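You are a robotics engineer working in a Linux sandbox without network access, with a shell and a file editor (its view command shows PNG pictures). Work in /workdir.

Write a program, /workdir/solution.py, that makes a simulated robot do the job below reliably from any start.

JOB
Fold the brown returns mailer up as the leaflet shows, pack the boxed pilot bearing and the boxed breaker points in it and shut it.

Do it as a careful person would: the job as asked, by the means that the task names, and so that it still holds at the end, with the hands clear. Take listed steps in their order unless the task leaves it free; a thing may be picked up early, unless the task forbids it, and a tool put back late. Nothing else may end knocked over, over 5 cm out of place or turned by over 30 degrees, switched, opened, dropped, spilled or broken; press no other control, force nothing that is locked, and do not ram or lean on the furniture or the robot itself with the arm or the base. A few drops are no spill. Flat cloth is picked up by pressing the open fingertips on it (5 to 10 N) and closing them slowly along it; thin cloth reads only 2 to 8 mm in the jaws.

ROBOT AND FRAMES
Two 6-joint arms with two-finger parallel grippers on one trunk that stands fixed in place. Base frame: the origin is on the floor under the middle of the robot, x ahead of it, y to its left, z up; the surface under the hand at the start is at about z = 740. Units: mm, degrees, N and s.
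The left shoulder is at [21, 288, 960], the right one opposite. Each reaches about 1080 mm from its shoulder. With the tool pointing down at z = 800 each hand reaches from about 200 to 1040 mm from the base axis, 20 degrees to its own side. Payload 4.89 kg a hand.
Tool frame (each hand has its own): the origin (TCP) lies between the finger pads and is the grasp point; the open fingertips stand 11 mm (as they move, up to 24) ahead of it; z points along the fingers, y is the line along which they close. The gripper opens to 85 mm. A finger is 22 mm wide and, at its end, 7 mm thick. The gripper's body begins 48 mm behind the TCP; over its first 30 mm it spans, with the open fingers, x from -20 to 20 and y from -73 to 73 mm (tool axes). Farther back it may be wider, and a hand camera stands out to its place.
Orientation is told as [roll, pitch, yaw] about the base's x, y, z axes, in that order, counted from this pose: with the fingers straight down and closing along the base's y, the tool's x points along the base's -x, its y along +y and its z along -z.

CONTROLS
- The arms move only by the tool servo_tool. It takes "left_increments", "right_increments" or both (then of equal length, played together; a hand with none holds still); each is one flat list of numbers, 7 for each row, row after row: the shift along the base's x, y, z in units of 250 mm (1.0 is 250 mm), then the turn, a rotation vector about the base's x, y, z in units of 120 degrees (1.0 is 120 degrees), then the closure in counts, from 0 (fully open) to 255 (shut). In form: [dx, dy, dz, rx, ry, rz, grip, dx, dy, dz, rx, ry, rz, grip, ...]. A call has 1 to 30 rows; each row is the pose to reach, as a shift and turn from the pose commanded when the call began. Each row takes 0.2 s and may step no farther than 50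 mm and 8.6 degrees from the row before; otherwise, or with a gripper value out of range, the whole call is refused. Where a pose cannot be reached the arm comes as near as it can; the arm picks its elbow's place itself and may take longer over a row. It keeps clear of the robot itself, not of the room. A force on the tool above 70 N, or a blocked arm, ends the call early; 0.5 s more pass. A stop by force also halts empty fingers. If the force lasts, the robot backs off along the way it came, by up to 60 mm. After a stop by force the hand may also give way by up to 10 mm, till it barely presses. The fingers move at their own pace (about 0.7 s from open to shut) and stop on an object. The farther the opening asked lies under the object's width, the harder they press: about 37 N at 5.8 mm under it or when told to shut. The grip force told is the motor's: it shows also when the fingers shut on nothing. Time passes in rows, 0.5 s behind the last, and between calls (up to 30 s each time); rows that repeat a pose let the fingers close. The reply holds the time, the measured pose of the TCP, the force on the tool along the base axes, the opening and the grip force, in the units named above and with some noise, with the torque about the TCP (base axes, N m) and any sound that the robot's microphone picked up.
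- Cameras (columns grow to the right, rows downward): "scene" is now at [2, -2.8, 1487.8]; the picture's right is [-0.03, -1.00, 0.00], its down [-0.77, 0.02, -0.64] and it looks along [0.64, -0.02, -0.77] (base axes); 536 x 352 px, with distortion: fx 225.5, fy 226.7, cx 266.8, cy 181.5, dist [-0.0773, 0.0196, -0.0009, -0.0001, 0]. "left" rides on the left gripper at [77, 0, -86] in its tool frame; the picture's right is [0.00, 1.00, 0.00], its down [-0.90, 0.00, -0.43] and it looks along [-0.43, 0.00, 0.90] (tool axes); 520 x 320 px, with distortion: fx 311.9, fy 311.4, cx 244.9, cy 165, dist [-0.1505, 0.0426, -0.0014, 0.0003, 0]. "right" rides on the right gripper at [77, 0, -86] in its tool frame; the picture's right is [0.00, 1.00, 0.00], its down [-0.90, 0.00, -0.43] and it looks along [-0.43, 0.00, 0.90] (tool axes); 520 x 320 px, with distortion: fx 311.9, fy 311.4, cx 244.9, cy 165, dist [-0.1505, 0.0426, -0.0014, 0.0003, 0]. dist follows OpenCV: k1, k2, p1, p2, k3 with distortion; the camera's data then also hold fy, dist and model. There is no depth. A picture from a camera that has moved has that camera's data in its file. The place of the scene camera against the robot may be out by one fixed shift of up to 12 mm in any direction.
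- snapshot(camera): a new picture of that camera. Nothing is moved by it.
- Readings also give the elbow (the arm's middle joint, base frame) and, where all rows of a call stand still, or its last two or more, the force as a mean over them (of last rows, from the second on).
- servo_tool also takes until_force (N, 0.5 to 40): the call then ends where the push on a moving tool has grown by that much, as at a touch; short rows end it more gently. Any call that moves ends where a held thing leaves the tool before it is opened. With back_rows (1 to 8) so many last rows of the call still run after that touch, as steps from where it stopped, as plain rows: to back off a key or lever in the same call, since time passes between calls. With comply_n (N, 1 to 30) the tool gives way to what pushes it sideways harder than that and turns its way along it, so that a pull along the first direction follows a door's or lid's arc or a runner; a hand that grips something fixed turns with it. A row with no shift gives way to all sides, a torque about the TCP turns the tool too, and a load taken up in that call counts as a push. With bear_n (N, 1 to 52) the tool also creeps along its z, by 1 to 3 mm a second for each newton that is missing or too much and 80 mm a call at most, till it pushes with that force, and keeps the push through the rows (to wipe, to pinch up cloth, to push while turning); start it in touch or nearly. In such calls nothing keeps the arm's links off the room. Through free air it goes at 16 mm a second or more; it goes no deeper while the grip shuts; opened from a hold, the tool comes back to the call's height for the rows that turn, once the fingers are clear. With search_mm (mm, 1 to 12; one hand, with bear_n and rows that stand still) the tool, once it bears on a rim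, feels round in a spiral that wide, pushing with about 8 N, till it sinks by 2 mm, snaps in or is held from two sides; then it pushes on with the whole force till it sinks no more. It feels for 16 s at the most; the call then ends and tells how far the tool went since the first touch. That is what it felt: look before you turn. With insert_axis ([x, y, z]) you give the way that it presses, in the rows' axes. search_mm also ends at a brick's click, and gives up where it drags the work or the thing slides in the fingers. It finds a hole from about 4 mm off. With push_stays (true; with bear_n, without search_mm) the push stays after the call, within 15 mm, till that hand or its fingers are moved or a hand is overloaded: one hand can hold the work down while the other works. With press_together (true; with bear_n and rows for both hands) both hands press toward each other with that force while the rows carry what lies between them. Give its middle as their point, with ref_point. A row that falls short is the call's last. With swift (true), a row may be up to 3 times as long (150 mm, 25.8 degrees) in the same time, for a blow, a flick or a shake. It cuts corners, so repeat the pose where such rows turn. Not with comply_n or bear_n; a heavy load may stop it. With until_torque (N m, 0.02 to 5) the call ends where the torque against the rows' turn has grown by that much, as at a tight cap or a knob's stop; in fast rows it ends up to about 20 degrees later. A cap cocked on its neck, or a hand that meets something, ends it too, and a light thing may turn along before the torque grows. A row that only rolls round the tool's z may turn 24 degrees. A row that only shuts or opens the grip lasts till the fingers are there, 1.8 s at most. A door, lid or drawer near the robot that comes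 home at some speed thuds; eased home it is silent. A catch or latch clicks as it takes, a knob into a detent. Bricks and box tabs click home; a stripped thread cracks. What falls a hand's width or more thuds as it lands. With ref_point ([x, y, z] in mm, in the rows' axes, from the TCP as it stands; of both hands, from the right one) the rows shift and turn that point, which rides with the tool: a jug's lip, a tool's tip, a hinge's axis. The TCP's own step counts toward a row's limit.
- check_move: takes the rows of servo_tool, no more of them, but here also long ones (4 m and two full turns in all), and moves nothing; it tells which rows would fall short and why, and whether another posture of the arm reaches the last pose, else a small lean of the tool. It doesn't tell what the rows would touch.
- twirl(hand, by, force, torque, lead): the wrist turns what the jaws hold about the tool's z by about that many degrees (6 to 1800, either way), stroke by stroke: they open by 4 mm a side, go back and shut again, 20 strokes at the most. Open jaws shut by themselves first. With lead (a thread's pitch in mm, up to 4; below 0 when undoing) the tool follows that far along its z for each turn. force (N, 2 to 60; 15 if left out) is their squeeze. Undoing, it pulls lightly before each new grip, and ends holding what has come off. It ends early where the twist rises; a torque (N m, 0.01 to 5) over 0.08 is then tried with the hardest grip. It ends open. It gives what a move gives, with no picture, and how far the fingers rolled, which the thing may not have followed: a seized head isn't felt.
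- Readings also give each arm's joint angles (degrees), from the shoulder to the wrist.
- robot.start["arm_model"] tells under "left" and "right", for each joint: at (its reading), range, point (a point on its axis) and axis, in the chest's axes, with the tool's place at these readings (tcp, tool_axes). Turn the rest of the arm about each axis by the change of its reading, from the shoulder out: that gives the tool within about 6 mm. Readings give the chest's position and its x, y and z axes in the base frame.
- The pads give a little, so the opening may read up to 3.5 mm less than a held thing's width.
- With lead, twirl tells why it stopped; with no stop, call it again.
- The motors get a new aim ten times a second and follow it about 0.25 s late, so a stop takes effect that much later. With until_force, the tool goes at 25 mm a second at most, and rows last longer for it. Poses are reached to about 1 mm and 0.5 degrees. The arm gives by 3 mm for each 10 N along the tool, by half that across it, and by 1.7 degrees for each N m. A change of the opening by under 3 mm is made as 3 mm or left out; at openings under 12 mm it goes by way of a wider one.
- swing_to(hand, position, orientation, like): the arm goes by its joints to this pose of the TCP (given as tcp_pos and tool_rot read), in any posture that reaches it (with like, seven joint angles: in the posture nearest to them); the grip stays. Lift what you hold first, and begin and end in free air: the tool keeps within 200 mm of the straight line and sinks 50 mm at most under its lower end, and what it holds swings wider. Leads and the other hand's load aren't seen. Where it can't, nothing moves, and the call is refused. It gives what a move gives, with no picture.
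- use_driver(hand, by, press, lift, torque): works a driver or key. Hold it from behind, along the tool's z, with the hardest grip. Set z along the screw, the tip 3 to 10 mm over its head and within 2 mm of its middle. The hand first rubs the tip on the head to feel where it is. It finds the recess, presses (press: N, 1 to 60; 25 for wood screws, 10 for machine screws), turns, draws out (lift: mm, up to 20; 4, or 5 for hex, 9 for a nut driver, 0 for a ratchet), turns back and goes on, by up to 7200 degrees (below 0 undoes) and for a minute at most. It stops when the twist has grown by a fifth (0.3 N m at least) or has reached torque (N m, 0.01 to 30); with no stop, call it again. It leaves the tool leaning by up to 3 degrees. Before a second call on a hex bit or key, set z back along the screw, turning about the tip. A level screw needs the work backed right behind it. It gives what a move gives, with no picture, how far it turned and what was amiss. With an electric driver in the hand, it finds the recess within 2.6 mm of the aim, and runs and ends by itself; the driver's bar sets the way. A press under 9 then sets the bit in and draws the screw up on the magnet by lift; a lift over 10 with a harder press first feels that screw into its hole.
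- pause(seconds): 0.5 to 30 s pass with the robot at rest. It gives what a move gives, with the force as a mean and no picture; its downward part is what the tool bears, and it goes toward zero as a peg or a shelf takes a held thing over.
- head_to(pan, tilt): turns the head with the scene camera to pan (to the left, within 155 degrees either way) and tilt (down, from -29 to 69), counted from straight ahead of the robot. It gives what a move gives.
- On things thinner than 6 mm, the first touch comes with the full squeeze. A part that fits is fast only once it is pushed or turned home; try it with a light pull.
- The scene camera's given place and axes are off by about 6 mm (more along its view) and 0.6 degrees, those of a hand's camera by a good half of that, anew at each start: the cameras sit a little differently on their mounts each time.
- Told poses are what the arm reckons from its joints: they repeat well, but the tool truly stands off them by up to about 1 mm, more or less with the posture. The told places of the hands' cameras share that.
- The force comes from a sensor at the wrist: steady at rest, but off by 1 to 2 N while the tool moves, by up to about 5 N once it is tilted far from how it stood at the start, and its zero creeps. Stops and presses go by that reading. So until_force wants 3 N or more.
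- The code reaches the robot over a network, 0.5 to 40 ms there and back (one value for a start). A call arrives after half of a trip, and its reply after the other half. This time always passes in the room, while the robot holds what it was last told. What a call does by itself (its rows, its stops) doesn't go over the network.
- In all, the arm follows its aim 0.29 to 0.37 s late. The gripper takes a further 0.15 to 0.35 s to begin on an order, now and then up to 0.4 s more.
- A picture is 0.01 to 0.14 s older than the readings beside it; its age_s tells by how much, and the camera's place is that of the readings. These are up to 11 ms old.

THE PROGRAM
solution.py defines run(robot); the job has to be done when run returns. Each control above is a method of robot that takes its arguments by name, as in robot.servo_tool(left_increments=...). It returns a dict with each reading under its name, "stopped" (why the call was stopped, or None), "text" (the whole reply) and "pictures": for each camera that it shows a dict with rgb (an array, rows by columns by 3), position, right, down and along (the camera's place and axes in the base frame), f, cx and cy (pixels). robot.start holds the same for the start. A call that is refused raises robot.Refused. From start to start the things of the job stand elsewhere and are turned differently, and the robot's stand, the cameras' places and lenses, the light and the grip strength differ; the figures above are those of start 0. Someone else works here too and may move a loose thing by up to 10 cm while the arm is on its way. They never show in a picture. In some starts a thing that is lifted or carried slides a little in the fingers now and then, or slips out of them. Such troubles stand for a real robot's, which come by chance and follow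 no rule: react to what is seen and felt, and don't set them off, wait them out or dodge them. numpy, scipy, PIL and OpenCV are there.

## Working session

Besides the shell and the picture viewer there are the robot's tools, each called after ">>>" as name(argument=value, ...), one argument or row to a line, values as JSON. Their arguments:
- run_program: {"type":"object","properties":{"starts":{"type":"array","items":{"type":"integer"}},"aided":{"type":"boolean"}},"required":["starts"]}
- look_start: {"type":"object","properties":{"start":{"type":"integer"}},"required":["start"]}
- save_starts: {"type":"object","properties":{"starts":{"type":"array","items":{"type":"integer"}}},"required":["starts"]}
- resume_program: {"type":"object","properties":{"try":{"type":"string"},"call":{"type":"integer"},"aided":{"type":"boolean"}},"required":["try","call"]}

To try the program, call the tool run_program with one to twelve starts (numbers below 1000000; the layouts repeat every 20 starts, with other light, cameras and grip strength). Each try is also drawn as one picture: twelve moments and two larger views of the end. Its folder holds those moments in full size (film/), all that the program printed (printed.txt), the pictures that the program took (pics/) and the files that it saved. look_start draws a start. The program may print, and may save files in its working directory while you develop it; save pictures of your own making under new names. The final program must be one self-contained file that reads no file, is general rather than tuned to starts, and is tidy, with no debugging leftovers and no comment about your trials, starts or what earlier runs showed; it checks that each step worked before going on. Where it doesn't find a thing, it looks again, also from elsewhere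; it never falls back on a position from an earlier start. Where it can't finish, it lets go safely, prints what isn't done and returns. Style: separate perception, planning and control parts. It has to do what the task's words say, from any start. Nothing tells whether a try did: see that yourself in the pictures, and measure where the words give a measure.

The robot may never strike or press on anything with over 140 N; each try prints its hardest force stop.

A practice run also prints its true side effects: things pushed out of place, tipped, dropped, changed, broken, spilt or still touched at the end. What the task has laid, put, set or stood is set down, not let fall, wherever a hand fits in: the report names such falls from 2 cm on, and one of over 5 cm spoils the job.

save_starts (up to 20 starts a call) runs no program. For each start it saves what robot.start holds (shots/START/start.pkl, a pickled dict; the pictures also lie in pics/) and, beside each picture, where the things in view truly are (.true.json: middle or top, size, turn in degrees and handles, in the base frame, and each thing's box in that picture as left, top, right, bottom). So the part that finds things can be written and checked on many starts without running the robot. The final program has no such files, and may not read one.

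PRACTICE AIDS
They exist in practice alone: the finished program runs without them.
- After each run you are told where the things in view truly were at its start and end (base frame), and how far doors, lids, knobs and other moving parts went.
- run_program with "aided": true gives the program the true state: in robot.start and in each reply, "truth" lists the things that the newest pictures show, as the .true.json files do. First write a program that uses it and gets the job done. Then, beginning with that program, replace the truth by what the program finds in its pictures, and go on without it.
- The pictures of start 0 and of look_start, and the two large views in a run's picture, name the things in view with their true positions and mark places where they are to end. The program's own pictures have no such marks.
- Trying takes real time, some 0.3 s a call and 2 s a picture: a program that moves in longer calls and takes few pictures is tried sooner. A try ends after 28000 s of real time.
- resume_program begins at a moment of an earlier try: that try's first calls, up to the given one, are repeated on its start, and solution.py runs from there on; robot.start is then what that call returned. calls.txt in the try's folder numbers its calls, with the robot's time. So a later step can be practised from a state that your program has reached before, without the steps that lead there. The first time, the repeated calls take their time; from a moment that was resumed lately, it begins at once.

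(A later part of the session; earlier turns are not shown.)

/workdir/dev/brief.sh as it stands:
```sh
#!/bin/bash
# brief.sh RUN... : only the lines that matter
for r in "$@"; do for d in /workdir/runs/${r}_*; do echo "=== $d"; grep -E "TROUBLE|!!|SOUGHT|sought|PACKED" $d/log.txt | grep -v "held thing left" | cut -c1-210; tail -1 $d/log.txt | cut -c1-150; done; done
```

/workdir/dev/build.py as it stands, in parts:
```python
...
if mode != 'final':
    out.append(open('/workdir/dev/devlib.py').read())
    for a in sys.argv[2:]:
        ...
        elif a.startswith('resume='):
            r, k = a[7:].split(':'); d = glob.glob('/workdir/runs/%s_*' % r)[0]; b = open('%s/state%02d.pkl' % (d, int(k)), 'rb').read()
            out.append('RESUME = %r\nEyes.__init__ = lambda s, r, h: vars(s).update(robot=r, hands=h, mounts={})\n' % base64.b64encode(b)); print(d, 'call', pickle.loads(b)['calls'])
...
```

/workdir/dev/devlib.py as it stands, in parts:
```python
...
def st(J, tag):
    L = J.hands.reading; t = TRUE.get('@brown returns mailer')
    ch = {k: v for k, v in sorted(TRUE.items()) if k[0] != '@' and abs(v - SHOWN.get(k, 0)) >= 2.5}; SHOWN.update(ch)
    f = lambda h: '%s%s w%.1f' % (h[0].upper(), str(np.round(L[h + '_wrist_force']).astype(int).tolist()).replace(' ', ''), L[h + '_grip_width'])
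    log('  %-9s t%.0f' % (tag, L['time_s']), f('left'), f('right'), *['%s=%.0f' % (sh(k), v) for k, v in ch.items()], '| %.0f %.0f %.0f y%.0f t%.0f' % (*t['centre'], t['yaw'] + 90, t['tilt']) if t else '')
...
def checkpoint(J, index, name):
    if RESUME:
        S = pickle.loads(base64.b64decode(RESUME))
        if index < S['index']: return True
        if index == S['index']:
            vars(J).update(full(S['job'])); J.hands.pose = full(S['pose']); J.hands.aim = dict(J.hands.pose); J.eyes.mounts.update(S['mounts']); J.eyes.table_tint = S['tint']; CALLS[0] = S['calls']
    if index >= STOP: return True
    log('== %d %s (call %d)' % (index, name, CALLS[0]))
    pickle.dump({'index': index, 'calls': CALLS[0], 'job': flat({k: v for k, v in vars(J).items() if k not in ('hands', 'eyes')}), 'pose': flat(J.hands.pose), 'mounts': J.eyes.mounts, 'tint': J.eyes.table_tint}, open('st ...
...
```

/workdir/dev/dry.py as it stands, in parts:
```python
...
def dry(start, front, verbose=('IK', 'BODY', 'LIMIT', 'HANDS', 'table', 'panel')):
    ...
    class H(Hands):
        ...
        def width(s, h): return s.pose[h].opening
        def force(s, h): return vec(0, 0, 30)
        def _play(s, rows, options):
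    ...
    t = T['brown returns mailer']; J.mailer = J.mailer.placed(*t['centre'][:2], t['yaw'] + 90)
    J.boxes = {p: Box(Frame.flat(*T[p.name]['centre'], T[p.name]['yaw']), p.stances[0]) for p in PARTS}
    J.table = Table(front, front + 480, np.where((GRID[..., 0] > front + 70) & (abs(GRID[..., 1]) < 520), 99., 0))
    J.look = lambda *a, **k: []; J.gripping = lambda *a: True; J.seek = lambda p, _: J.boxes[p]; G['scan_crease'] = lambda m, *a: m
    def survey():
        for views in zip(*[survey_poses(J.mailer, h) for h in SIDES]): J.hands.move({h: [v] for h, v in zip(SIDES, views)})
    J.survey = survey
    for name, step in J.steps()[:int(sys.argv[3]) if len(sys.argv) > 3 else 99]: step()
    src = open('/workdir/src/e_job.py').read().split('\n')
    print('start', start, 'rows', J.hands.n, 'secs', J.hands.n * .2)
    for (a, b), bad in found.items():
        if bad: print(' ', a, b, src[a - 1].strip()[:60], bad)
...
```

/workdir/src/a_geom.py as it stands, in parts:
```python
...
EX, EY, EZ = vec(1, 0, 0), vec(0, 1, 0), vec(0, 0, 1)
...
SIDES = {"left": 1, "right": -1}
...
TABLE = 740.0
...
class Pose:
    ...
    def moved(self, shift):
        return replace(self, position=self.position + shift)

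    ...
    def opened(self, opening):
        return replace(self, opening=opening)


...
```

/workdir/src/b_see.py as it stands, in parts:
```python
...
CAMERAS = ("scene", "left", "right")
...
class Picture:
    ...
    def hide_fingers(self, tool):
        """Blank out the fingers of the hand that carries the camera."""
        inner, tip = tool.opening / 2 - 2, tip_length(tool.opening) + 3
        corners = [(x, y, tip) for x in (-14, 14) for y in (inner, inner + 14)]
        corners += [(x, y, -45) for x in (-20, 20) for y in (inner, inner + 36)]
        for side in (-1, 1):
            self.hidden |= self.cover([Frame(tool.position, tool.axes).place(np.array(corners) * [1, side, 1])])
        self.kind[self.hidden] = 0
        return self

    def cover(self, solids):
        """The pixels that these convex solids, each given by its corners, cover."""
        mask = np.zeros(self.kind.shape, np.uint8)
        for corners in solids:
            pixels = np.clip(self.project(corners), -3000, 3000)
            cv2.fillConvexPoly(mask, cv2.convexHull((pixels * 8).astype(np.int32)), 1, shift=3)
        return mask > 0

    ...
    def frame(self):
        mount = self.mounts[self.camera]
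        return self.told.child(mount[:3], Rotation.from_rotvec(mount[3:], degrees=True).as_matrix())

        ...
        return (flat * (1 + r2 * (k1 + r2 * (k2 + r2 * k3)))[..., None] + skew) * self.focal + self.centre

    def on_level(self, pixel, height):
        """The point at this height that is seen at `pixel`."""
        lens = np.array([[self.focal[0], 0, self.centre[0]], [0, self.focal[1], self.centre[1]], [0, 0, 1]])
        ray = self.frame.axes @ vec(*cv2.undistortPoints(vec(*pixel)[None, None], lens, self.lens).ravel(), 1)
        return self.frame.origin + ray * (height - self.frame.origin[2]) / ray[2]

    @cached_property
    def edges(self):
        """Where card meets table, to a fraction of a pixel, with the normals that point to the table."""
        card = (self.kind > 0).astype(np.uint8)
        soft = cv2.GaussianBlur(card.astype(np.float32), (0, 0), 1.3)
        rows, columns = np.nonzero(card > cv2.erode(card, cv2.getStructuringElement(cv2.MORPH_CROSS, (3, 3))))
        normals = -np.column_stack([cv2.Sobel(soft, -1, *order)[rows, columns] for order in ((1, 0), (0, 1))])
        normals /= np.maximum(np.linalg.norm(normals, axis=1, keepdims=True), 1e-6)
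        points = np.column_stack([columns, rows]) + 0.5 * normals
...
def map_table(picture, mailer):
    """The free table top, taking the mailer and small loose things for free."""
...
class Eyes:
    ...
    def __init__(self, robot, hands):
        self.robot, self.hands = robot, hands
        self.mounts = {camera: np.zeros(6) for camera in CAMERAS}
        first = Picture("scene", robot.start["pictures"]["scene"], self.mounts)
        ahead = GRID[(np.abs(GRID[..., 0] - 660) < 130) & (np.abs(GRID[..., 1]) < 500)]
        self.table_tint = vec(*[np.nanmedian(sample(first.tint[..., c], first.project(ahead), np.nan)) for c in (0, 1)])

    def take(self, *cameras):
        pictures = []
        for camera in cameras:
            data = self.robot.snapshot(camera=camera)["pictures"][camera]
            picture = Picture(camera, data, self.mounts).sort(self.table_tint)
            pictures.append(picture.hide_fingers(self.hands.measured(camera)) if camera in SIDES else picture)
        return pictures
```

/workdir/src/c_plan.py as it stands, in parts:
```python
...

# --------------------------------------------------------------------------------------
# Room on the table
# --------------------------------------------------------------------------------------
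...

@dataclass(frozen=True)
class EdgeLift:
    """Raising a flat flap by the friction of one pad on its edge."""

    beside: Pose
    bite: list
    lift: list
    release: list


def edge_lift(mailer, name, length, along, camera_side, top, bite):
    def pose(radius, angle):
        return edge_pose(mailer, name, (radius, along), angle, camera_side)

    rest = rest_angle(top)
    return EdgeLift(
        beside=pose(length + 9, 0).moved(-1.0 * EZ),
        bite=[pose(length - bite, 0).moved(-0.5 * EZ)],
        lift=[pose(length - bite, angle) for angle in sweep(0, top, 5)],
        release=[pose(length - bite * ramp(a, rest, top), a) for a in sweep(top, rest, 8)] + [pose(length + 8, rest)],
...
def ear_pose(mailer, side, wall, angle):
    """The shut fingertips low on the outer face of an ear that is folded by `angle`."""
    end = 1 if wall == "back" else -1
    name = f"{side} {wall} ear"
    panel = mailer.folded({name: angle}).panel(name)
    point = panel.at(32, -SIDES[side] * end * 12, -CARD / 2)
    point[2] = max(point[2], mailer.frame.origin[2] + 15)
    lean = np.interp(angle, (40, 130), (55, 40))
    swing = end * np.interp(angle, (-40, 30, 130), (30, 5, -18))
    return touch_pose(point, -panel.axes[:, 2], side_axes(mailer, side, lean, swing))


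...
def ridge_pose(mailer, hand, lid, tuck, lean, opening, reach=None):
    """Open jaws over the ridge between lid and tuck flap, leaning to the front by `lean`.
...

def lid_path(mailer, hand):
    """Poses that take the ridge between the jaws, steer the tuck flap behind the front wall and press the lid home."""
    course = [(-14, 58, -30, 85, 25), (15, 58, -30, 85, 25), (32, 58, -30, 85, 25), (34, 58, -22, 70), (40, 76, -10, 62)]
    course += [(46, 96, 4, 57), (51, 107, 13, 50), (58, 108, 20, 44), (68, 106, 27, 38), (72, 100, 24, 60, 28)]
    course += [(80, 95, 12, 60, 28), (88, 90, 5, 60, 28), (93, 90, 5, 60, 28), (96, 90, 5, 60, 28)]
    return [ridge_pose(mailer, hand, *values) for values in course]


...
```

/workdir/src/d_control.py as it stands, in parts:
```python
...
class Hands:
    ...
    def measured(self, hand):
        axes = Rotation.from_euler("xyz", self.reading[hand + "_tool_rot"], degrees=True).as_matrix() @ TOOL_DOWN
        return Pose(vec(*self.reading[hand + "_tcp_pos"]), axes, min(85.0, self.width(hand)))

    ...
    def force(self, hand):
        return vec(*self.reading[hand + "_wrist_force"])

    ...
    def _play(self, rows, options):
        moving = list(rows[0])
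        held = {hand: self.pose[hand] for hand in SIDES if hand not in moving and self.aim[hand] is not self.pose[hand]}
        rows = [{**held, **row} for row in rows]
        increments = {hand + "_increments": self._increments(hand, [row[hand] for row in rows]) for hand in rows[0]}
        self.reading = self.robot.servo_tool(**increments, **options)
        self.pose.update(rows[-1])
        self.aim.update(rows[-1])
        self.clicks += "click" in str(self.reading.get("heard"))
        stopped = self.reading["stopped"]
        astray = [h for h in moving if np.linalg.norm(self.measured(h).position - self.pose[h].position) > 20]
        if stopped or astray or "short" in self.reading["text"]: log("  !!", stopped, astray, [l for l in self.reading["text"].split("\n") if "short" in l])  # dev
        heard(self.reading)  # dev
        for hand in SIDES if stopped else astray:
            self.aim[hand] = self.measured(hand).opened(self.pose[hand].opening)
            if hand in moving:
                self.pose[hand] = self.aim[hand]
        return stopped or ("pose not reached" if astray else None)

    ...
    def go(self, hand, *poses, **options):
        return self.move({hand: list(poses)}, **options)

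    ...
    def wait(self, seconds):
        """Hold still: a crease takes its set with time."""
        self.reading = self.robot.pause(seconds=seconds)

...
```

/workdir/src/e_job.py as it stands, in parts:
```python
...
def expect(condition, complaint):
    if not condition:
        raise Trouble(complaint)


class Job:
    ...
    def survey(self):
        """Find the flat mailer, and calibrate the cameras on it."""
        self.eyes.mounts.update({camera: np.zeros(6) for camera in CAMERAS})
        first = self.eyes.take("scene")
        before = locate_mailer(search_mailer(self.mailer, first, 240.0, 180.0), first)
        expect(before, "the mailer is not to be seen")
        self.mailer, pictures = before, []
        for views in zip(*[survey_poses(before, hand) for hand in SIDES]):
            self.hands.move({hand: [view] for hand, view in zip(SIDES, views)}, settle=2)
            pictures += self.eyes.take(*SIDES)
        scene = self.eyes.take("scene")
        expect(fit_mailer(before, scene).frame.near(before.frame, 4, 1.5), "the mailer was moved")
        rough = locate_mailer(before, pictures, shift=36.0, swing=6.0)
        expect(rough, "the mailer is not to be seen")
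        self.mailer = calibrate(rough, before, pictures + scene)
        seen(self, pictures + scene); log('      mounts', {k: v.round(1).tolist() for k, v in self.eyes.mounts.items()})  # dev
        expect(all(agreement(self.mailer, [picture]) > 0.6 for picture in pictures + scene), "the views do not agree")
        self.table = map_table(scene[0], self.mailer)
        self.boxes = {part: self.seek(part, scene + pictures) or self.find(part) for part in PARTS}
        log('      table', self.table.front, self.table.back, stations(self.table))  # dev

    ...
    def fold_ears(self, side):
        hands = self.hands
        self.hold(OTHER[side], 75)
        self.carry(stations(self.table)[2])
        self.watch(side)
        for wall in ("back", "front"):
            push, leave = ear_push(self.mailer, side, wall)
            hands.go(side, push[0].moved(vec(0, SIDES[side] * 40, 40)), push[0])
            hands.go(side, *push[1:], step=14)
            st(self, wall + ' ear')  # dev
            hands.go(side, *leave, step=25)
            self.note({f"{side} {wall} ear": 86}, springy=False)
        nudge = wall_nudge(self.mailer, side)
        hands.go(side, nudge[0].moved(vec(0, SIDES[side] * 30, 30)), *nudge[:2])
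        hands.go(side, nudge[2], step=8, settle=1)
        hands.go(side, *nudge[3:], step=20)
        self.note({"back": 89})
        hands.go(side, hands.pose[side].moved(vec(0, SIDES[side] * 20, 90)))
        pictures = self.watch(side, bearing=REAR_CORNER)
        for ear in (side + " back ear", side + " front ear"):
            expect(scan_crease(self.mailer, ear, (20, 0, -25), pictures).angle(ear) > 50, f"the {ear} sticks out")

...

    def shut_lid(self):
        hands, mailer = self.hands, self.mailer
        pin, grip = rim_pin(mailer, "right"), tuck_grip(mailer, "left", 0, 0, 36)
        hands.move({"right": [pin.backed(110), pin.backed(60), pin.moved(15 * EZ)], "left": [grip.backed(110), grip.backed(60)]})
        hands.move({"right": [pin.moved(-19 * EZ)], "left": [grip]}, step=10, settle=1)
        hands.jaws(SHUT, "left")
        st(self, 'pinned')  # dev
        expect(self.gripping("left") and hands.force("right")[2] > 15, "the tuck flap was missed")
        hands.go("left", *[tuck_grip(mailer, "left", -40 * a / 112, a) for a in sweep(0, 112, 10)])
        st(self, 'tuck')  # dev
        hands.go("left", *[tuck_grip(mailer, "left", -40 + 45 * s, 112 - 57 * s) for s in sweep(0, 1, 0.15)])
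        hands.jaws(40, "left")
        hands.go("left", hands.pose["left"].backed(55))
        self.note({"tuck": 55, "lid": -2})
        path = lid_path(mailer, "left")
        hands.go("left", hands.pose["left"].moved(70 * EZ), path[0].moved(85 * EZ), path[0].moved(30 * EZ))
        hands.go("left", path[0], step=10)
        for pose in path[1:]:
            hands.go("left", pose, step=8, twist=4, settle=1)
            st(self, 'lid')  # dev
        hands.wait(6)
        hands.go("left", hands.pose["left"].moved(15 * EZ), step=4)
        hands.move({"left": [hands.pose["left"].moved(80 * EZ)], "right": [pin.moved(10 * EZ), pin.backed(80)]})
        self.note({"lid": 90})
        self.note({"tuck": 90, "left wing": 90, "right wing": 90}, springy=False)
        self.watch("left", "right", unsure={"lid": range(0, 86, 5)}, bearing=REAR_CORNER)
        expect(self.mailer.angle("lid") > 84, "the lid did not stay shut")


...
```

>>> run_program(
  starts=[9,10],
  aided=true,
)

```text
start 9: the program ran to its end; ended at 488 s after 275 calls; force stops 0; side effects: none; picture: runs/050_start9/film.png
truly, at the start (base frame, mm): brown returns mailer middle [626.0, 7.0, 741.0], turned -147.0 degrees; boxed pilot bearing middle [691.0, 300.0, 749.0], turned 33.0 degrees; brown returns mailer inside top [628.0, 4.0, 743.0], turned -147.0 degrees; boxed breaker points middle [707.0, -319.0, 749.0], turned -25.0 degrees; brown returns mailer tuck flap middle [757.0, -196.0, 741.0], turned to -0.0 degrees (shut 90.0, open 0.0); brown returns mailer right lid wing middle [631.0, -185.0, 741.0], turned to 0.0 degrees (shut 90.0, open 0.0); brown returns mailer lid middle [715.0, -131.0, 741.0], turned to -0.0 degrees (shut 90.0, open 0.0); brown returns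 mailer right back ear middle [580.0, -120.0, 741.0], turned to 0.0 degrees (shut 90.0, open 0.0); brown returns mailer left lid wing middle [799.0, -76.0, 741.0], turned to 0.0 degrees (shut 90.0, open 0.0); brown returns mailer back wall middle [671.0, -62.0, 741.0], turned to -0.0 degrees (shut 90.0, open 0.0); brown returns mailer left front ear middle [672.0, 134.0, 741.0], turned to -0.0 degrees (shut 90.0, open 0.0); brown returns mailer left wall top middle [756.0, 92.0, 741.0], turned to -0.0 degrees (shut 90.0, open 0.0); brown returns mailer front wall middle [581.0, 77.0, 741.0], turned to 0.0 degrees (shut 90.0, open 0.0); brown returns mailer left outer wall middle [726.0, 73.0, 741.0], turned to -0.0 degrees (shut 90.0, open 0.0); brown returns mailer left inner wall middle [784.0, 110.0, 741.0], turned to -0.0 degrees (shut 90.0, open 0.0); brown returns mailer left back ear middle [760.0, -3.0, 741.0], turned to 0.0 degrees (shut 90.0, open 0.0)
truly, at the end (base frame, mm): brown returns mailer middle [564.0, 6.0, 741.0], turned -89.0 degrees; boxed pilot bearing middle [564.0, -18.0, 752.0], turned 92.0 degrees; brown returns mailer inside top [568.0, 6.0, 743.0], turned -89.0 degrees; boxed breaker points middle [561.0, 45.0, 752.0], turned 3.0 degrees; brown returns mailer tuck flap middle [543.0, 6.0, 899.0], turned to 52.5 degrees (shut 90.0, open 0.0); brown returns mailer left lid wing middle [570.0, 85.0, 839.0], turned to 85.9 degrees (shut 90.0, open 0.0); brown returns mailer right lid wing middle [574.0, -73.0, 839.0], turned to 84.4 degrees (shut 90.0, open 0.0); brown returns mailer left wall top middle [562.0, 91.0, 804.0], turned to 90.8 degrees (shut 90.0, open 0.0); brown returns mailer right wall top middle [566.0, -79.0, 805.0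], turned to 90.0 degrees (shut 90.0, open 0.0); brown returns mailer lid middle [593.0, 7.0, 849.0], turned to 26.4 degrees (shut 90.0, open 0.0); brown returns mailer left outer wall middle [562.0, 95.0, 773.0], turned to 89.6 degrees (shut 90.0, open 0.0); brown returns mailer left inner wall middle [562.0, 87.0, 774.0], turned to 88.5 degrees (shut 90.0, open 0.0); brown returns mailer right outer wall middle [566.0, -82.0, 773.0], turned to 89.6 degrees (shut 90.0, open 0.0); brown returns mailer right inner wall middle [566.0, -75.0, 774.0], turned to 89.4 degrees (shut 90.0, open 0.0); brown returns mailer front wall middle [512.0, 5.0, 773.0], turned to 89.4 degrees (shut 90.0, open 0.0); brown returns mailer back wall middle [615.0, 7.0, 773.0], turned to 90.3 degrees (shut 90.0, open 0.0)
truly, parts that move: brown returns mailer tuck flap turns from 90 (shut) to 0 (open) degrees: -0 at the start, -1.1 to 107.6 on the way, 52.5 at the end; brown returns mailer right lid wing turns from 90 (shut) to 0 (open) degrees: 0 at the start, 0 to 163.6 on the way, 84.4 at the end; brown returns mailer lid turns from 90 (shut) to 0 (open) degrees: -0 at the start, -30.6 to 61 on the way, 26.4 at the end; brown returns mailer right back ear turns from 90 (shut) to 0 (open) degrees: 0 at the start, -55.3 to 161.6 on the way, 89.4 at the end; brown returns mailer left lid wing turns from 90 (shut) to 0 (open) degrees: 0 at the start, 0 to 167.1 on the way, 85.9 at the end; brown returns mailer back wall turns from 90 (shut) to 0 (open) degrees: -0 at the start, -0 to 155.3 on the way, 90.3 at the end; brown returns mailer left front ear turns from 90 (shut) to 0 (open) degrees: -0 at the start, -0 to 172 on the way, 89.4 at the end; brown returns mailer left wall top turns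 from 90 (shut) to 0 (open) degrees: -0 at the start, -0 to 99.1 on the way, 90.8 at the end
Could not tuck the lid in: a move was cut short (pose not reached)
The left hand was held up: a move was cut short (pose not reached)
Could not tuck the lid in: the tuck flap was missed
Could not tuck the lid in: the tuck flap was missed
Could not tuck the lid in: the tuck flap was missed
Not done: tuck the lid in

start 10: the program ran to its end; ended at 364 s after 189 calls; force stops 0; side effects: none; picture: runs/050_start10/film.png
truly, at the start (base frame, mm): brown returns mailer middle [687.0, -89.0, 741.0], turned -141.0 degrees; boxed pilot bearing middle [778.0, 253.0, 749.0], turned 79.0 degrees; brown returns mailer inside top [689.0, -92.0, 743.0], turned -141.0 degrees; boxed breaker points middle [728.0, -390.0, 749.0], turned 15.0 degrees; brown returns mailer right inner wall middle [540.0, -208.0, 741.0], turned to -0.0 degrees (shut 90.0, open 0.0); brown returns mailer left front ear middle [719.0, 42.0, 741.0], turned to -0.0 degrees (shut 90.0, open 0.0); brown returns mailer right wall top middle [567.0, -187.0, 741.0], turned to -0.0 degrees (shut 90.0, open 0.0); brown returns mailer right outer wall middle [594.0, -165.0, 741.0], turned to -0.0 degrees (shut 90.0, open 0.0); brown returns mailer right back ear middle [655.0, -220.0, 741.0], turned to 0.0 degrees (shut 90.0, open 0.0); brown returns mailer right front ear middle [552.0, -94.0, 741.0], turned to -0.0 degrees (shut 90.0, open 0.0); brown returns mailer front wall middle [634.0, -25.0, 741.0], turned to 0.0 degrees (shut 90.0, open 0.0); brown returns mailer left wall top middle [807.0, 9.0, 741.0], turned to -0.0 degrees (shut 90.0, open 0.0); brown returns mailer left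 inner wall middle [833.0, 30.0, 741.0], turned to -0.0 degrees (shut 90.0, open 0.0); brown returns mailer left outer wall middle [780.0, -13.0, 741.0], turned to -0.0 degrees (shut 90.0, open 0.0); brown returns mailer right lid wing middle [713.0, -280.0, 741.0], turned to 0.0 degrees (shut 90.0, open 0.0); brown returns mailer back wall middle [739.0, -154.0, 741.0], turned to -0.0 degrees (shut 90.0, open 0.0)
truly, at the end (base frame, mm): brown returns mailer middle [619.0, 2.0, 741.0], turned -91.0 degrees; boxed pilot bearing middle [782.0, 305.0, 749.0], turned 78.0 degrees; brown returns mailer inside top [623.0, 2.0, 743.0], turned -91.0 degrees; boxed breaker points middle [728.0, -390.0, 749.0], turned 15.0 degrees; brown returns mailer right lid wing middle [684.0, -99.0, 853.0], turned to 0.8 degrees (shut 90.0, open 0.0); brown returns mailer left lid wing middle [688.0, 101.0, 853.0], turned to 0.5 degrees (shut 90.0, open 0.0); brown returns mailer left front ear middle [569.0, 89.0, 779.0], turned to 88.1 degrees (shut 90.0, open 0.0); brown returns mailer right front ear middle [566.0, -83.0, 779.0], turned to 86.7 degrees (shut 90.0, open 0.0); brown returns mailer right inner wall middle [617.0, -135.0, 786.0], turned to 74.5 degrees (shut 90.0, open 0.0); brown returns mailer tuck flap middle [697.0, 1.0, 930.0], turned to -0.0 degrees (shut 90.0, open 0.0); brown returns mailer lid middle [686.0, 1.0, 853.0], turned to 0.1 degrees (shut 90.0, open 0.0); brown returns mailer right back ear middle [652.0, -90.0, 774.0], turned to 72.5 degrees (shut 90.0, open 0.0); brown returns mailer left back ear middle [655.0, 90.0, 774.0], turned to 82.2 degrees (shut 90.0, open 0.0); brown returns mailer right outer wall middle [617.0, -117.0, 748.0], turned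 to 12.5 degrees (shut 90.0, open 0.0); brown returns mailer front wall middle [549.0, 4.0, 766.0], turned to 52.4 degrees (shut 90.0, open 0.0); brown returns mailer left wall top middle [622.0, 157.0, 742.0], turned to 0.7 degrees (shut 90.0, open 0.0)
truly, parts that move: brown returns mailer right inner wall turns from 90 (shut) to 0 (open) degrees: -0 at the start, -0.4 to 128.3 on the way, 74.5 at the end; brown returns mailer left front ear turns from 90 (shut) to 0 (open) degrees: -0 at the start, -0 to 172 on the way, 88.1 at the end; brown returns mailer right wall top turns from 90 (shut) to 0 (open) degrees: -0 at the start, -0 to 65.8 on the way, 36 at the end; brown returns mailer right outer wall turns from 90 (shut) to 0 (open) degrees: -0 at the start, -0 to 90.4 on the way, 12.5 at the end; brown returns mailer right back ear turns from 90 (shut) to 0 (open) degrees: 0 at the start, -56 to 143.6 on the way, 72.5 at the end; brown returns mailer right front ear turns from 90 (shut) to 0 (open) degrees: -0 at the start, -0 to 169.8 on the way, 86.7 at the end; brown returns mailer front wall turns from 90 (shut) to 0 (open) degrees: 0 at the start, 0 to 90.9 on the way, 52.4 at the end; brown returns mailer left wall top turns from 90 (shut) to 0 (open) degrees: -0 at the start, -0 to 5.4 on the way, 0.7 at the end
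Could not fold the left ears in: the front wall was missed
Could not roll the right side in: the tabs did not click home
Could not roll the right side in: the side did not fold double
Could not roll the right side in: the side did not fold double
Could not roll the right side in: the side did not fold double
Not done: roll the right side in; roll the left side in; pack the boxed breaker points; pack the boxed pilot bearing; fold the right wing in; fold the left wing in; tuck the lid in
```

```bash
cd /workdir; cat runs/050*/log.txt | grep -v share | cut -c1-170; dev/brief.sh 051
```

```text
== 0 find the mailer and the parts (call 0)
  seen1 t0 686 -90 y-50.8 err -1.3 -1.4 +0.2
      mounts {'scene': [2.8, -1.3, 15.8, 0.1, 0.7, 0.4], 'left': [-1.7, -1.0, -6.5, 0.1, 0.1, 0.1], 'right': [1.1, 1.1, 6.2, 0.1, -0.2, 0.2]}
  yellow by scene 725 -390 y12  err -2.5 +0.2 -3
  blue by scene 778 249 y166  err -0.4 -4.1 -3
      table 525.0 1020.0 (np.float64(660.0), np.float64(570.0), np.float64(595.0))
== 1 make room (call 8)
  blue by left 777 250 y78  err -1.3 -2.6 -1
  picked    t20 L[0,0,0] w52.0 R[-1,0,0] w85.2 | 687 -89 741 y-51 t0
  down      t23 L[-1,0,0] w52.0 R[-1,0,0] w85.2 | 687 -89 741 y-51 t0
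  blue by left 780 303 y168  err -2.1 -2.2 +0
== 2 raise the front wall (call 19)
  seen2 t0 686 -90 y-51.2 err -0.9 -0.8 -0.2
  pressed   t35 L[-3,1,11] w0.0 R[-3,-1,14] w0.0 | 687 -89 741 y-51 t0
  dragged   t39 L[5,-3,12] w0.0 R[-6,1,14] w0.0 | 673 1 741 y-28 t0
  seen3 t0 672 1 y-27.8 err -0.9 -0.1 +0.2
  pressed   t44 L[-3,2,11] w0.0 R[-3,-2,14] w0.0 | 673 1 741 y-28 t0
  dragged   t48 L[7,1,12] w0.0 R[-6,-2,14] w0.0 | 664 3 741 y-5 t0
  seen4 t0 663 2 y-4.8 err -1.2 -0.9 +0.2
  seen5 t0 663 2 y-4.7 err -1.1 -1.3 +0.3
  bite      t60 L[-2,1,28] w85.5 R[-12,0,2] w62.4 | 666 3 741 y-4 t0
  lifted    t64 L[5,-1,26] w86.1 R[-12,3,1] w62.4 front=68 | 667 3 741 y-4 t0
  holding   t72 L[-1,1,28] w86.1 R[2,3,1] w3.2 front=47 | 667 3 741 y-4 t0
== 3 raise the back wall (call 54)
  seen6 t0 573 -1 y-0.3 err -0.4 -0.7 -0.3
  bite      t87 L[4,9,1] w62.0 R[-5,-6,6] w3.2 front=80 | 572 -4 741 y-1 t0
  lifted    t90 L[1,2,2] w62.0 R[-4,-4,7] w3.2 Lbe=74 | 572 -3 741 y-1 t0
  ear grip  t98 L[0,-1,2] w2.9 R[-3,0,6] w3.2 Lbe=60 | 573 -1 741 y0 t0
  wall up   t102 L[1,3,0] w3.2 R[-2,0,4] w3.2 back=95 Lbe=0 | 573 -1 742 y0 t1
  over      t124 L[1,1,8] w3.2 R[0,1,0] w85.2 back=156 front=41 Lbe=-56 Louter=10 Rbe=-56 | 563 0 757 y-2 t10
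  seen7 t0 572 -3 y1.3 err -0.1 -0.5 +0.3 back=95/94 front=37/41 Lbe=-14/-14 lid=-1/1 Rbe=-30/-30
== 4 fold the left ears in (call 81)
      scan front 20 22677
  seen8 t0 572 -3 y1.3 err -0.2 -0.4 +0.3 back=95/94 front=56/41 Lbe=-14/-14 lid=-1/1 Rbe=-31/-30
  TROUBLE the front wall was missed t143 L[1,0,0] w84.8 R[-1,1,0] w0.0 back=93 front=35 Lbe=-14 Louter=0 Rbe=-30 | 608 18 748 y7 t8
      scan front 20 31063
  seen9 t0 605 15 y5.0 err -1.5 -0.7 +0.0 back=90/88 front=38/36 Lbe=-14/-14 lid=-0/1 Rbe=-29/-30
  holding   t158 L[0,0,0] w84.8 R[-1,3,3] w3.2 back=87 front=49 | 608 17 741 y5 t0
  seen10 t0 595 1 y0.4 err -1.8 -1.3 +0.4 back=88/87 Lbe=-15/-14 lid=-0/0 Rbe=-29/-30
  back ear  t170 L[-1,1,-1] w0.0 R[-1,2,5] w3.2 back=81 front=74 Lbe=162 | 597 1 741 y0 t0
  front ear t179 L[2,2,1] w0.0 R[-2,0,5] w3.2 Lbe=82 Lfe=172 | 597 1 741 y0 t0
  seen11 t0 595 0 y0.3 err -1.3 -1.7 +0.3 back=93/92 lid=-0/0 Rbe=-30/-30
      scan left back ear 20 -492
      scan left front ear 20 -547
== 5 fold the right ears in (call 117)
  holding   t202 L[0,0,1] w3.2 R[-1,1,-1] w26.0 back=90 front=84 Lfe=88 | 595 2 742 y0 t0
  seen12 t0 595 1 y0.3 err -0.2 -1.1 +0.3 back=91/90 lid=-1/0 Rbe=-30/-30
  back ear  t214 L[2,6,0] w4.4 R[-2,-6,1] w0.0 front=74 Rbe=144 Rwing=5 | 599 9 742 y5 t1
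  front ear t223 L[0,1,0] w2.9 R[-1,-2,0] w0.0 Rbe=72 Rfe=170 Rwing=1 | 595 3 742 y1 t0
  seen13 t0 595 2 y0.3 err -0.4 -0.1 -0.7 back=93/92 lid=0/1
      scan right back ear 20 -662
      scan right front ear -25 -424
== 6 roll the right side in (call 140)
  under     t242 L[0,1,-2] w3.2 R[-2,0,0] w0.0 front=60 Louter=9 Rfe=87 | 595 4 756 y1 t9
  over      t248 L[0,1,1] w2.9 R[1,-1,1] w0.0 back=79 front=89 Louter=1 Rbe=90 Rfe=90 Rinner=13 Router=90 Rtop=54 | 595 2 742 y1 t0
  !! stopped in row 26 (right hand): the held thing left the tool; the commanded pose is now the measured one [] []
  astride   t254 L[0,1,0] w3.2 R[0,0,2] w26.8 Rinner=95 Rtop=66 | 596 2 742 y0 t0
  squeezed  t258 L[0,1,2] w3.2 R[0,-1,0] w9.2 Rinner=115 | 596 2 741 y0 t0
  rim       t263 L[1,0,1] w3.2 R[-7,2,26] w0.0 Rbe=81 Rfe=87 Rinner=80 Router=50 Rtop=37 | 596 2 741 y0 t0
  TROUBLE the tabs did not click home t264 L[1,0,2] w3.2 R[0,0,-1] w0.0 Rbe=78 Rinner=63 | 596 2 742 y0 t0
  under     t274 L[0,1,-1] w3.2 R[-2,0,0] w0.0 front=60 Louter=10 | 596 3 756 y0 t10
  over      t280 L[0,1,2] w3.2 R[0,0,0] w0.0 front=89 Louter=1 | 596 2 742 y1 t0
  astride   t286 L[0,0,2] w3.2 R[0,0,1] w27.9 Rbe=71 Rinner=89 Router=3 Rtop=45 | 596 2 742 y1 t0
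  squeezed  t289 L[0,1,2] w3.2 R[0,0,0] w2.9 Rfe=90 Router=7 | 596 2 742 y1 t0
  TROUBLE the side did not fold double t292 L[0,0,2] w3.2 R[0,0,0] w0.0 Rbe=65 Rfe=87 Rinner=62 Router=16 Rtop=36 | 596 2 742 y1 t0
  under     t302 L[-1,1,0] w3.2 R[-2,0,0] w0.0 front=60 Louter=9 | 596 4 756 y0 t9
  over      t308 L[0,0,1] w2.9 R[0,0,0] w0.0 front=89 Louter=0 | 595 1 742 y0 t0
  astride   t314 L[1,0,1] w3.2 R[-7,0,27] w29.2 back=83 Rbe=72 Rinner=127 Router=0 Rtop=29 | 595 1 742 y0 t0
  squeezed  t317 L[1,2,1] w3.2 R[-1,0,18] w3.2 back=80 Rbe=78 Rfe=91 Rinner=117 Rtop=44 | 594 2 741 y1 t0
  TROUBLE the side did not fold double t320 L[0,0,2] w3.2 R[0,0,0] w0.0 Rbe=72 Rfe=87 Rinner=71 Router=13 Rtop=36 | 595 1 741 y0 t0
  under     t330 L[0,1,-1] w3.2 R[-3,0,0] w0.0 front=60 Louter=9 | 596 3 756 y0 t9
  over      t336 L[0,0,3] w3.2 R[-1,0,0] w0.0 front=89 Louter=0 | 595 2 742 y1 t0
  astride   t342 L[1,0,2] w3.2 R[-7,-1,28] w29.2 back=84 Rinner=128 Router=-0 Rtop=27 | 595 2 741 y0 t0
  squeezed  t345 L[3,0,1] w3.2 R[-2,1,18] w3.2 back=81 Rbe=78 Rfe=91 Rinner=118 Rtop=43 | 595 2 741 y1 t0
  TROUBLE the side did not fold double t349 L[0,0,4] w3.2 R[0,0,-1] w0.0 Rbe=72 Rfe=87 Rinner=75 Router=12 Rtop=36 | 595 2 742 y0 t0
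== 0 find the mailer and the parts (call 0)
  seen1 t0 624 7 y-56.9 err -1.9 -0.4 +0.1
      mounts {'scene': [5.3, -0.1, 9.7, -0.3, 0.1, -0.1], 'left': [-0.3, 0.4, 4.1, 0.0, 0.1, -0.4], 'right': [-1.9, -1.1, 1.0, 0.1, 0.2, -0.2]}
  yellow by scene 707 -321 y152  err +0.3 -2.1 -3
  blue by scene 688 299 y120  err -3.2 -1.3 -3
      table 470.0 970.0 (np.float64(605.0), 540, 570)
== 1 make room (call 8)
== 2 raise the front wall (call 8)
  seen2 t0 625 7 y-57.1 err -1.3 +0.4 -0.1
  pressed   t14 L[-2,2,12] w0.0 R[-4,-2,15] w0.0 | 626 7 741 y-57 t0
  dragged   t17 L[4,-4,10] w0.0 R[-6,2,15] w0.0 | 613 2 741 y-34 t0
  seen3 t0 611 2 y-33.4 err -0.9 +0.3 -0.4
  pressed   t22 L[-3,2,13] w0.0 R[-3,-2,14] w0.0 | 612 2 741 y-33 t0
  dragged   t25 L[5,-1,11] w0.0 R[-8,0,16] w0.0 | 611 2 741 y-10 t0
  seen4 t0 610 2 y-10.0 err -1.3 +0.1 +0.0
  pressed   t30 L[-3,1,13] w0.0 R[-3,-1,14] w0.0 | 611 2 741 y-10 t0
  dragged   t34 L[6,1,11] w0.0 R[-7,0,15] w0.0 | 609 1 741 y-2 t0
  seen5 t0 608 1 y-2.1 err -1.4 +0.2 -0.1
  seen6 t0 608 1 y-2.2 err -1.0 -0.2 -0.2
  bite      t45 L[-1,0,30] w86.0 R[-10,0,2] w61.2 | 611 1 741 y-2 t0
  lifted    t48 L[8,-3,27] w86.5 R[-16,-4,5] w61.6 front=69 | 611 1 741 y-2 t0
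  holding   t56 L[0,0,30] w86.5 R[2,-2,4] w3.2 front=46 | 611 1 741 y-2 t0
  !! stopped in row 3 (left hand): the held thing left the tool; the commanded pose is now the measured one ['left'] []
== 3 raise the back wall (call 52)
  seen7 t0 541 0 y-0.1 err -1.4 +0.2 -0.1
  bite      t71 L[4,9,0] w61.6 R[-5,-9,12] w3.2 front=80 | 541 -4 741 y-1 t0
  lifted    t74 L[3,-1,2] w61.6 R[-5,-5,11] w3.2 Lbe=74 | 541 -3 741 y-1 t0
  ear grip  t82 L[0,-1,2] w2.8 R[-1,1,8] w3.2 Lbe=60 | 541 -1 741 y0 t0
  wall up   t86 L[3,-1,0] w3.2 R[-2,-1,9] w3.2 back=95 Lbe=1 | 541 -1 742 y0 t1
  over      t108 L[3,-7,11] w3.7 R[-1,0,1] w85.1 back=155 front=41 Lbe=-51 Louter=5 Rbe=-55 | 532 -1 750 y-2 t5
  seen8 t0 536 -1 y-0.3 err -2.1 -0.8 -0.3 back=94/93 front=42/41 Lbe=-9/-10 lid=-1/0 Rbe=-31/-30
== 4 fold the left ears in (call 79)
      scan front 20 6645
  seen9 t0 536 -0 y-0.3 err -2.0 -0.5 -0.3 back=94/93 front=42/41 Lbe=-9/-10 lid=-1/0 Rbe=-31/-30
  holding   t125 L[1,-1,0] w85.1 R[0,-1,4] w3.2 back=90 front=53 Lbe=-10 Louter=0 Rbe=-30 | 539 -1 741 y-1 t0
  seen10 t0 570 -1 y0.1 err -1.4 -1.5 +0.1 back=90/89 Lbe=-10/-10 lid=-1/0 Rbe=-29/-30
  back ear  t137 L[0,-2,0] w0.0 R[-1,-2,6] w2.8 back=84 front=74 Lbe=161 | 572 -1 741 y-1 t0
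  front ear t146 L[3,-1,0] w0.0 R[-4,-1,10] w3.2 Lbe=81 Lfe=172 | 571 0 742 y0 t0
  seen11 t0 569 -1 y0.4 err -1.5 -0.5 +0.4 back=93/92 lid=-1/0 Rbe=-11/-30
      scan left back ear 20 -431
      scan left front ear 20 -1341
== 5 fold the right ears in (call 104)
  holding   t168 L[2,-1,1] w3.2 R[-1,0,2] w26.0 back=91 front=84 Lfe=88 | 570 1 742 y1 t0
  seen12 t0 568 1 y0.8 err -1.8 +0.5 -0.2 back=90/90 lid=-0/0 Rbe=-30/-30
  back ear  t180 L[1,0,1] w3.2 R[-3,-1,3] w0.0 back=83 front=74 Rbe=162 | 571 2 742 y1 t1
  front ear t189 L[0,-1,0] w2.8 R[0,-1,4] w0.0 Rbe=82 Rfe=172 | 569 1 742 y1 t1
  seen13 t0 569 2 y0.7 err -1.3 +0.9 -0.3 back=93/92 lid=-1/1
      scan right back ear 20 -902
      scan right front ear 20 -1225
== 6 roll the right side in (call 127)
  under     t207 L[1,-3,0] w2.8 R[-2,-1,4] w0.0 back=91 front=60 Louter=9 Rfe=88 | 570 2 757 y0 t10
  over      t213 L[1,0,0] w2.8 R[1,-1,2] w0.0 back=87 front=89 Louter=1 Rbe=90 Rinner=12 Router=90 Rtop=57 | 570 2 742 y1 t0
  !! stopped in row 26 (right hand): the held thing left the tool; the commanded pose is now the measured one [] []
  astride   t220 L[1,-1,2] w2.8 R[0,0,2] w28.3 Rinner=61 Rtop=98 | 570 1 742 y1 t0
  squeezed  t223 L[2,1,1] w2.8 R[-1,-2,4] w9.2 Rinner=109 Rtop=71 | 570 2 742 y1 t0
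  ** t=228.8 click
  rim       t229 L[3,-1,1] w2.8 R[-6,0,22] w0.0 Rinner=84 Rtop=95 | 570 1 741 y1 t0
== 7 roll the left side in (call 138)
  holding   t241 L[1,-1,0] w26.0 R[-1,0,2] w2.8 | 568 1 745 y1 t4
  seen14 t0 567 -0 y1.1 err -1.8 -1.3 +0.1 lid=-1/0
  under     t249 L[2,-1,0] w0.0 R[-1,0,3] w2.8 | 569 0 752 y1 t7
  over      t254 L[0,1,1] w0.0 R[-1,-1,2] w2.8 Lbe=90 Linner=13 Louter=90 Ltop=57 | 569 0 742 y0 t0
  astride   t260 L[-1,1,6] w27.1 R[-1,-1,1] w2.8 Linner=60 Ltop=99 | 569 1 741 y1 t0
  squeezed  t263 L[2,4,8] w9.2 R[-2,-3,2] w2.8 Linner=108 Ltop=72 | 569 0 742 y1 t0
  ** t=268.9 click
  rim       t269 L[-5,0,23] w0.0 R[1,0,2] w2.8 Linner=85 Ltop=94 | 569 1 742 y1 t0
== 8 pack the boxed breaker points (call 158)
  yellow by right 707 -318 y155  err +0.1 +1.1 -0
  picked    t285 L[0,0,0] w85.1 R[0,0,0] w36.1 back=89 | 569 1 741 y1 t0
  seen15 t0 566 -0 y0.9 err -2.9 -1.2 -0.1 lid=0/0
  down      t298 L[1,-1,0] w85.1 R[-1,0,3] w36.1 | 569 1 741 y1 t0
  seen16 t0 567 0 y0.9 err -1.8 -0.5 -0.1 lid=0/0
== 9 pack the boxed pilot bearing (call 179)
  blue by left 689 298 y33  err -2.5 -1.5 -0
  picked    t319 L[0,1,0] w52.0 R[-1,0,1] w85.1 | 569 1 741 y1 t0
  seen17 t0 567 1 y0.9 err -1.6 -0.3 -0.1 lid=0/0
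  !! stopped in row 13 (left hand): the force on the tool changed by as much as was asked; the commanded pose now lies on the row's line, as far along as the tool got [] 
  down      t332 L[2,-1,0] w52.0 R[-1,0,1] w85.1 | 569 1 741 y1 t0
  seen18 t0 566 0 y1.1 err -2.5 -0.7 +0.1 lid=-0/-0
== 10 fold the right wing in (call 198)
  wing      t354 L[1,0,-1] w9.7 R[-4,-2,2] w0.0 lid=-4 Rwing=164 | 570 0 742 y2 t0
  seen19 t0 568 -1 y1.5 err -1.4 -0.7 +0.5 lid=-2/-2 Rwing=85/84
      scan right wing 30 -5381
== 11 fold the left wing in (call 210)
  wing      t375 L[1,-3,0] w0.0 R[1,-1,0] w9.7 Lwing=167 Rwing=84 | 570 0 741 y1 t0
  seen20 t0 567 -1 y1.4 err -1.5 -0.7 +0.4 Lwing=85/86 lid=-2/-1 Rwing=86/84
      scan left wing 30 -5149
== 12 tuck the lid in (call 222)
  pinned    t390 L[1,1,0] w2.8 R[-8,-4,39] w0.0 Lwing=86 lid=2 | 570 0 741 y1 t0
  tuck      t393 L[1,-2,8] w3.2 R[-5,-5,37] w0.0 back=86 lid=-31 tuck=108 | 571 1 741 y1 t0
  lid       t405 L[3,2,0] w85.1 R[-4,-5,36] w0.0 back=91 lid=13 tuck=54 | 571 1 741 y1 t0
  lid       t406 L[8,4,3] w85.6 R[-4,-3,36] w0.0 lid=26 | 569 2 742 y2 t0
  lid       t408 L[7,5,8] w72.0 R[-4,-3,36] w0.0 tuck=62 | 569 2 741 y2 t0
  lid       t410 L[0,1,2] w62.1 R[-4,-4,36] w0.0 lid=38 Rwing=89 tuck=73 | 569 2 741 y2 t0
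  lid       t412 L[-1,0,2] w57.3 R[-3,-5,35] w0.0 lid=46 tuck=90 | 569 2 741 y2 t0
  lid       t414 L[-2,-1,3] w49.9 R[-2,-5,34] w0.0 lid=50 tuck=102 | 569 2 741 y2 t0
  lid       t415 L[2,-1,1] w45.5 R[-3,-5,34] w0.0 lid=55 | 569 2 741 y2 t0
  lid       t417 L[9,1,19] w41.6 R[-3,-5,34] w0.0 tuck=107 | 568 2 741 y3 t0
  lid       t419 L[14,1,19] w63.9 R[-4,-4,34] w0.0 front=85 tuck=100 | 567 3 741 y3 t0
  lid       t420 L[11,3,34] w65.1 R[-3,-4,34] w0.0 | 567 3 741 y3 t0
  !! None ['left'] []
  TROUBLE a move was cut short (pose not reached) t422 L[9,9,51] w66.5 R[-3,-5,33] w0.0 back=88 Linner=88 Ltop=92 lid=61 Rinner=88 Rtop=91 tuck=95 | 566 3 741 y3 t0
  !! None ['left'] []
  pinned    t442 L[1,0,0] w0.0 R[-1,0,2] w0.0 front=89 lid=26 Rwing=84 tuck=52 | 564 6 741 y1 t0
  TROUBLE the tuck flap was missed t442 L[1,0,0] w0.0 R[-1,0,2] w0.0 | 564 6 741 y1 t0
  pinned    t459 L[0,0,0] w0.0 R[-2,0,3] w0.0 | 564 6 741 y1 t0
  TROUBLE the tuck flap was missed t459 L[0,0,0] w0.0 R[-2,0,3] w0.0 | 564 6 741 y1 t0
  pinned    t476 L[0,0,0] w0.0 R[-1,0,3] w0.0 | 564 6 741 y1 t0
  TROUBLE the tuck flap was missed t476 L[0,0,0] w0.0 R[-1,0,3] w0.0 | 564 6 741 y1 t0
=== /workdir/runs/051_*grep: /workdir/runs/051_*/log.txt: No such file or directory
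tail: cannot open '/workdir/runs/051_*/log.txt' for reading: No such file or directory
```

```bash
cd /workdir && python3 - <<'E'
p='src/b_see.py'; t=open(p).read()
old=t[t.index('    def on_level(self, pixel, height):'):t.index('    @cached_property')]
new='''    def on_level(self, pixels, height):
        """The points at this height that are seen at `pixels`."""
        lens = np.array([[self.focal[0], 0, self.centre[0]], [0, self.focal[1], self.centre[1]], [0, 0, 1]])
        flat = cv2.undistortPoints(np.reshape(pixels, (-1, 1, 2)).astype(float), lens, self.lens)[:, 0]
        rays = np.insert(flat, 2, 1.0, axis=1) @ self.frame.axes.T
        points = self.frame.origin + rays * (height - self.frame.origin[2]) / np.minimum(rays[:, 2:], -0.01)
        return points.reshape(*np.shape(pixels)[:-1], 3)

'''
t=t.replace(old,new)
t=t.replace('''    def cover(self, solids):''','''    def keep_to(self, table):
        """Trust the colour of card only in front of the table top: the floor and the leaflet look much the same."""
        x, y, _ = np.moveaxis(self.on_level(np.dstack(np.indices(self.kind.shape)[::-1]), TABLE), -1, 0)
        self.kind[(self.kind > 0) & ((x < table.front + 10) | (x > table.back) | (np.abs(y) > 560))] = 0

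    def cover(self, solids):''')
t=t.replace('''        self.kind[self.hidden] = 0
        return self
''','''        self.kind[self.hidden] = 0
''')
t=t.replace('''        self.robot, self.hands = robot, hands
        self.mounts =''','''        self.robot, self.hands, self.table = robot, hands, None
        self.mounts =''')
t=t.replace('''            pictures.append(picture.hide_fingers(self.hands.measured(camera)) if camera in SIDES else picture)
''','''            if camera in SIDES:
                picture.hide_fingers(self.hands.measured(camera))
            if self.table:
                picture.keep_to(self.table)
            pictures.append(picture)
''')
open(p,'w').write(t)

p='src/d_control.py'; t=open(p).read()
old=t[t.index('        for hand in SIDES if stopped else astray:'):t.index('        return stopped or (')]
new='''        for hand in SIDES:
            if stopped or f"{hand} hand out of reach" in self.reading["text"]:
                self.aim[hand] = self.measured(hand).opened(self.pose[hand].opening)
                if hand in moving:
                    self.pose[hand] = self.aim[hand]
'''
t=t.replace(old,new)
open(p,'w').write(t)

p='src/c_plan.py'; t=open(p).read()
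t=t.replace('swing = end * np.interp(angle, (-40, 30, 130), (30, 5, -18))','swing = np.interp(angle, (-40, 30, 140), (30, 5, -30) if wall == "back" else (-30, -5, 20))')
old=t[t.index('def lid_path(mailer, hand):'):t.index('# --------------------------------------------------------------------------------------\n# Poses on the parts')]
new='''@dataclass(frozen=True)
class LidPath:
    """Taking the ridge between the jaws, steering the tuck flap behind the front wall and pressing the lid home."""

    catch: list
    steer: list
    home: list


def lid_path(mailer, hand, extra=0.0):
    """`extra` folds the tuck flap farther in while it passes the rim."""
    catch = [(-14, 58, -30, 85, 25), (15, 58, -30, 85, 25), (32, 58, -30, 85, 25), (34, 58, -22, 70), (39, 80, -10, 62)]
    steer = [(44, 102, 4, 55), (49, 116, 13, 47), (54, 118, 18, 43), (59, 118, 22, 40), (65, 114, 26, 36)]
    steer = [(lid, tuck + extra, lean, opening - extra / 3) for lid, tuck, lean, opening in steer]
    home = [(70, 100, 24, 60, 28), (80, 95, 12, 60, 28), (88, 90, 5, 60, 28), (93, 90, 5, 60, 28), (96, 90, 5, 60, 28)]
    return LidPath(*[[ridge_pose(mailer, hand, *values) for values in course] for course in (catch, steer, home)])


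'''
t=t.replace(old,new)
open(p,'w').write(t)

p='src/e_job.py'; t=open(p).read()
t=t.replace('''        self.eyes.mounts.update({camera: np.zeros(6) for camera in CAMERAS})
''','''        self.eyes.mounts.update({camera: np.zeros(6) for camera in CAMERAS})
        self.eyes.table = None
''')
t=t.replace('self.table = map_table(','self.table = self.eyes.table = map_table(')
t=t.replace('''            hands.go(side, *push[1:], step=14)
            st(self, wall''','''            hands.go(side, *push[1:], step=14, settle=6)
            st(self, wall''')
old=t[t.index('        path = lid_path(mailer, "left")'):t.index('        hands.wait(6)')]
new='''        path = lid_path(mailer, "left")
        hands.go("left", hands.pose["left"].moved(70 * EZ), path.catch[0].moved(85 * EZ), path.catch[0].moved(30 * EZ))
        hands.go("left", *path.catch, step=8, twist=4, settle=1)
        st(self, 'caught')  # dev
        expect(any(self.steer_tuck(lid_path(mailer, "left", extra).steer) for extra in (0, 8, 14)), "the tuck flap is stuck")
        for pose in path.home:
            hands.go("left", pose, step=8, twist=4, settle=1)
            st(self, 'home')  # dev
            if np.linalg.norm(hands.force("left")) > 25:
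                break
'''
t=t.replace(old,new)
t=t.replace('''    def shut_lid(self):''','''    def steer_tuck(self, poses):
        """Lower the pinched ridge; False, and back at the first pose, if the tuck flap lands on the rim."""
        for index, pose in enumerate(poses):
            self.hands.go("left", pose, step=8, twist=4, settle=1)
            st(self, 'steer')  # dev
            if np.linalg.norm(self.hands.force("left")) > 12:
                self.hands.go("left", *poses[index::-1], step=8, twist=4)
                return False
        return True

    def shut_lid(self):''')
open(p,'w').write(t)
p='dev/devlib.py'; t=open(p).read()
t=t.replace("J.eyes.table_tint = S['tint'];","J.eyes.table_tint = S['tint']; J.eyes.table = J.table;")
open(p,'w').write(t)
E
grep -h "out of reach" runs/*/log.txt | head -3 | cut -c1-250; grep -n "== 12\|== 5" runs/050_start9/log.txt runs/050_start10/log.txt
sed -i "s/def force(s, h): return vec(0, 0, 30)/def force(s, h): return vec(0, 0, 30 if h == 'right' else 0)/" dev/dry.py
sed -i 's/self.note({"back": 89})/self.note({"back": 92})/' src/e_job.py
python3 dev/dry.py 0 425 6 | cut -c1-220
sed -i "s|d = glob.glob('/workdir/runs/%s_\*' % r)\[0\]|d = glob.glob('/workdir/runs/%s' % (r if '_' in r else r + '_*'))[0]|" dev/build.py; python3 dev/build.py dev resume=050_start9:12
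```

```text
  !! None ['left', 'right'] ["right hand out of reach, approached as far as the arm can: row 3 (row 3: the arm would meet the robot's body; short by 16.0 mm and 1.0 degrees)"]
  !! None [] ["right hand out of reach, approached as far as the arm can: row 15 (row 15: the arm would meet the robot's body; short by 6.0 mm and 0.0 degrees)"]
runs/050_start9/log.txt:54:== 5 fold the right ears in (call 104)
runs/050_start9/log.txt:109:== 12 tuck the lid in (call 222)
runs/050_start10/log.txt:57:== 5 fold the right ears in (call 117)
start 0 rows 960 secs 192.0
  265 0 hands.move({"left": [pin.moved(60 * EZ), pin.moved(8 * EZ)], {'HANDS': 28}
  248 270 self.hands.go(hand, lift.beside.moved(20 * EZ)) {'HANDS': 29}
  249 270 self.hands.go(hand, lift.beside, step=8, settle=2) {'HANDS': 21}
  250 270 self.hands.go(hand, *lift.bite, step=5, settle=2) {'HANDS': 19}
  252 270 self.hands.go(hand, *lift.lift, step=9) {'HANDS': 23}
  329 284 hands.go("right", hands.pose["right"].moved(vec(0, -130, 30) {'r BODY elbow': 1}
/workdir/runs/050_start9 call 222
```

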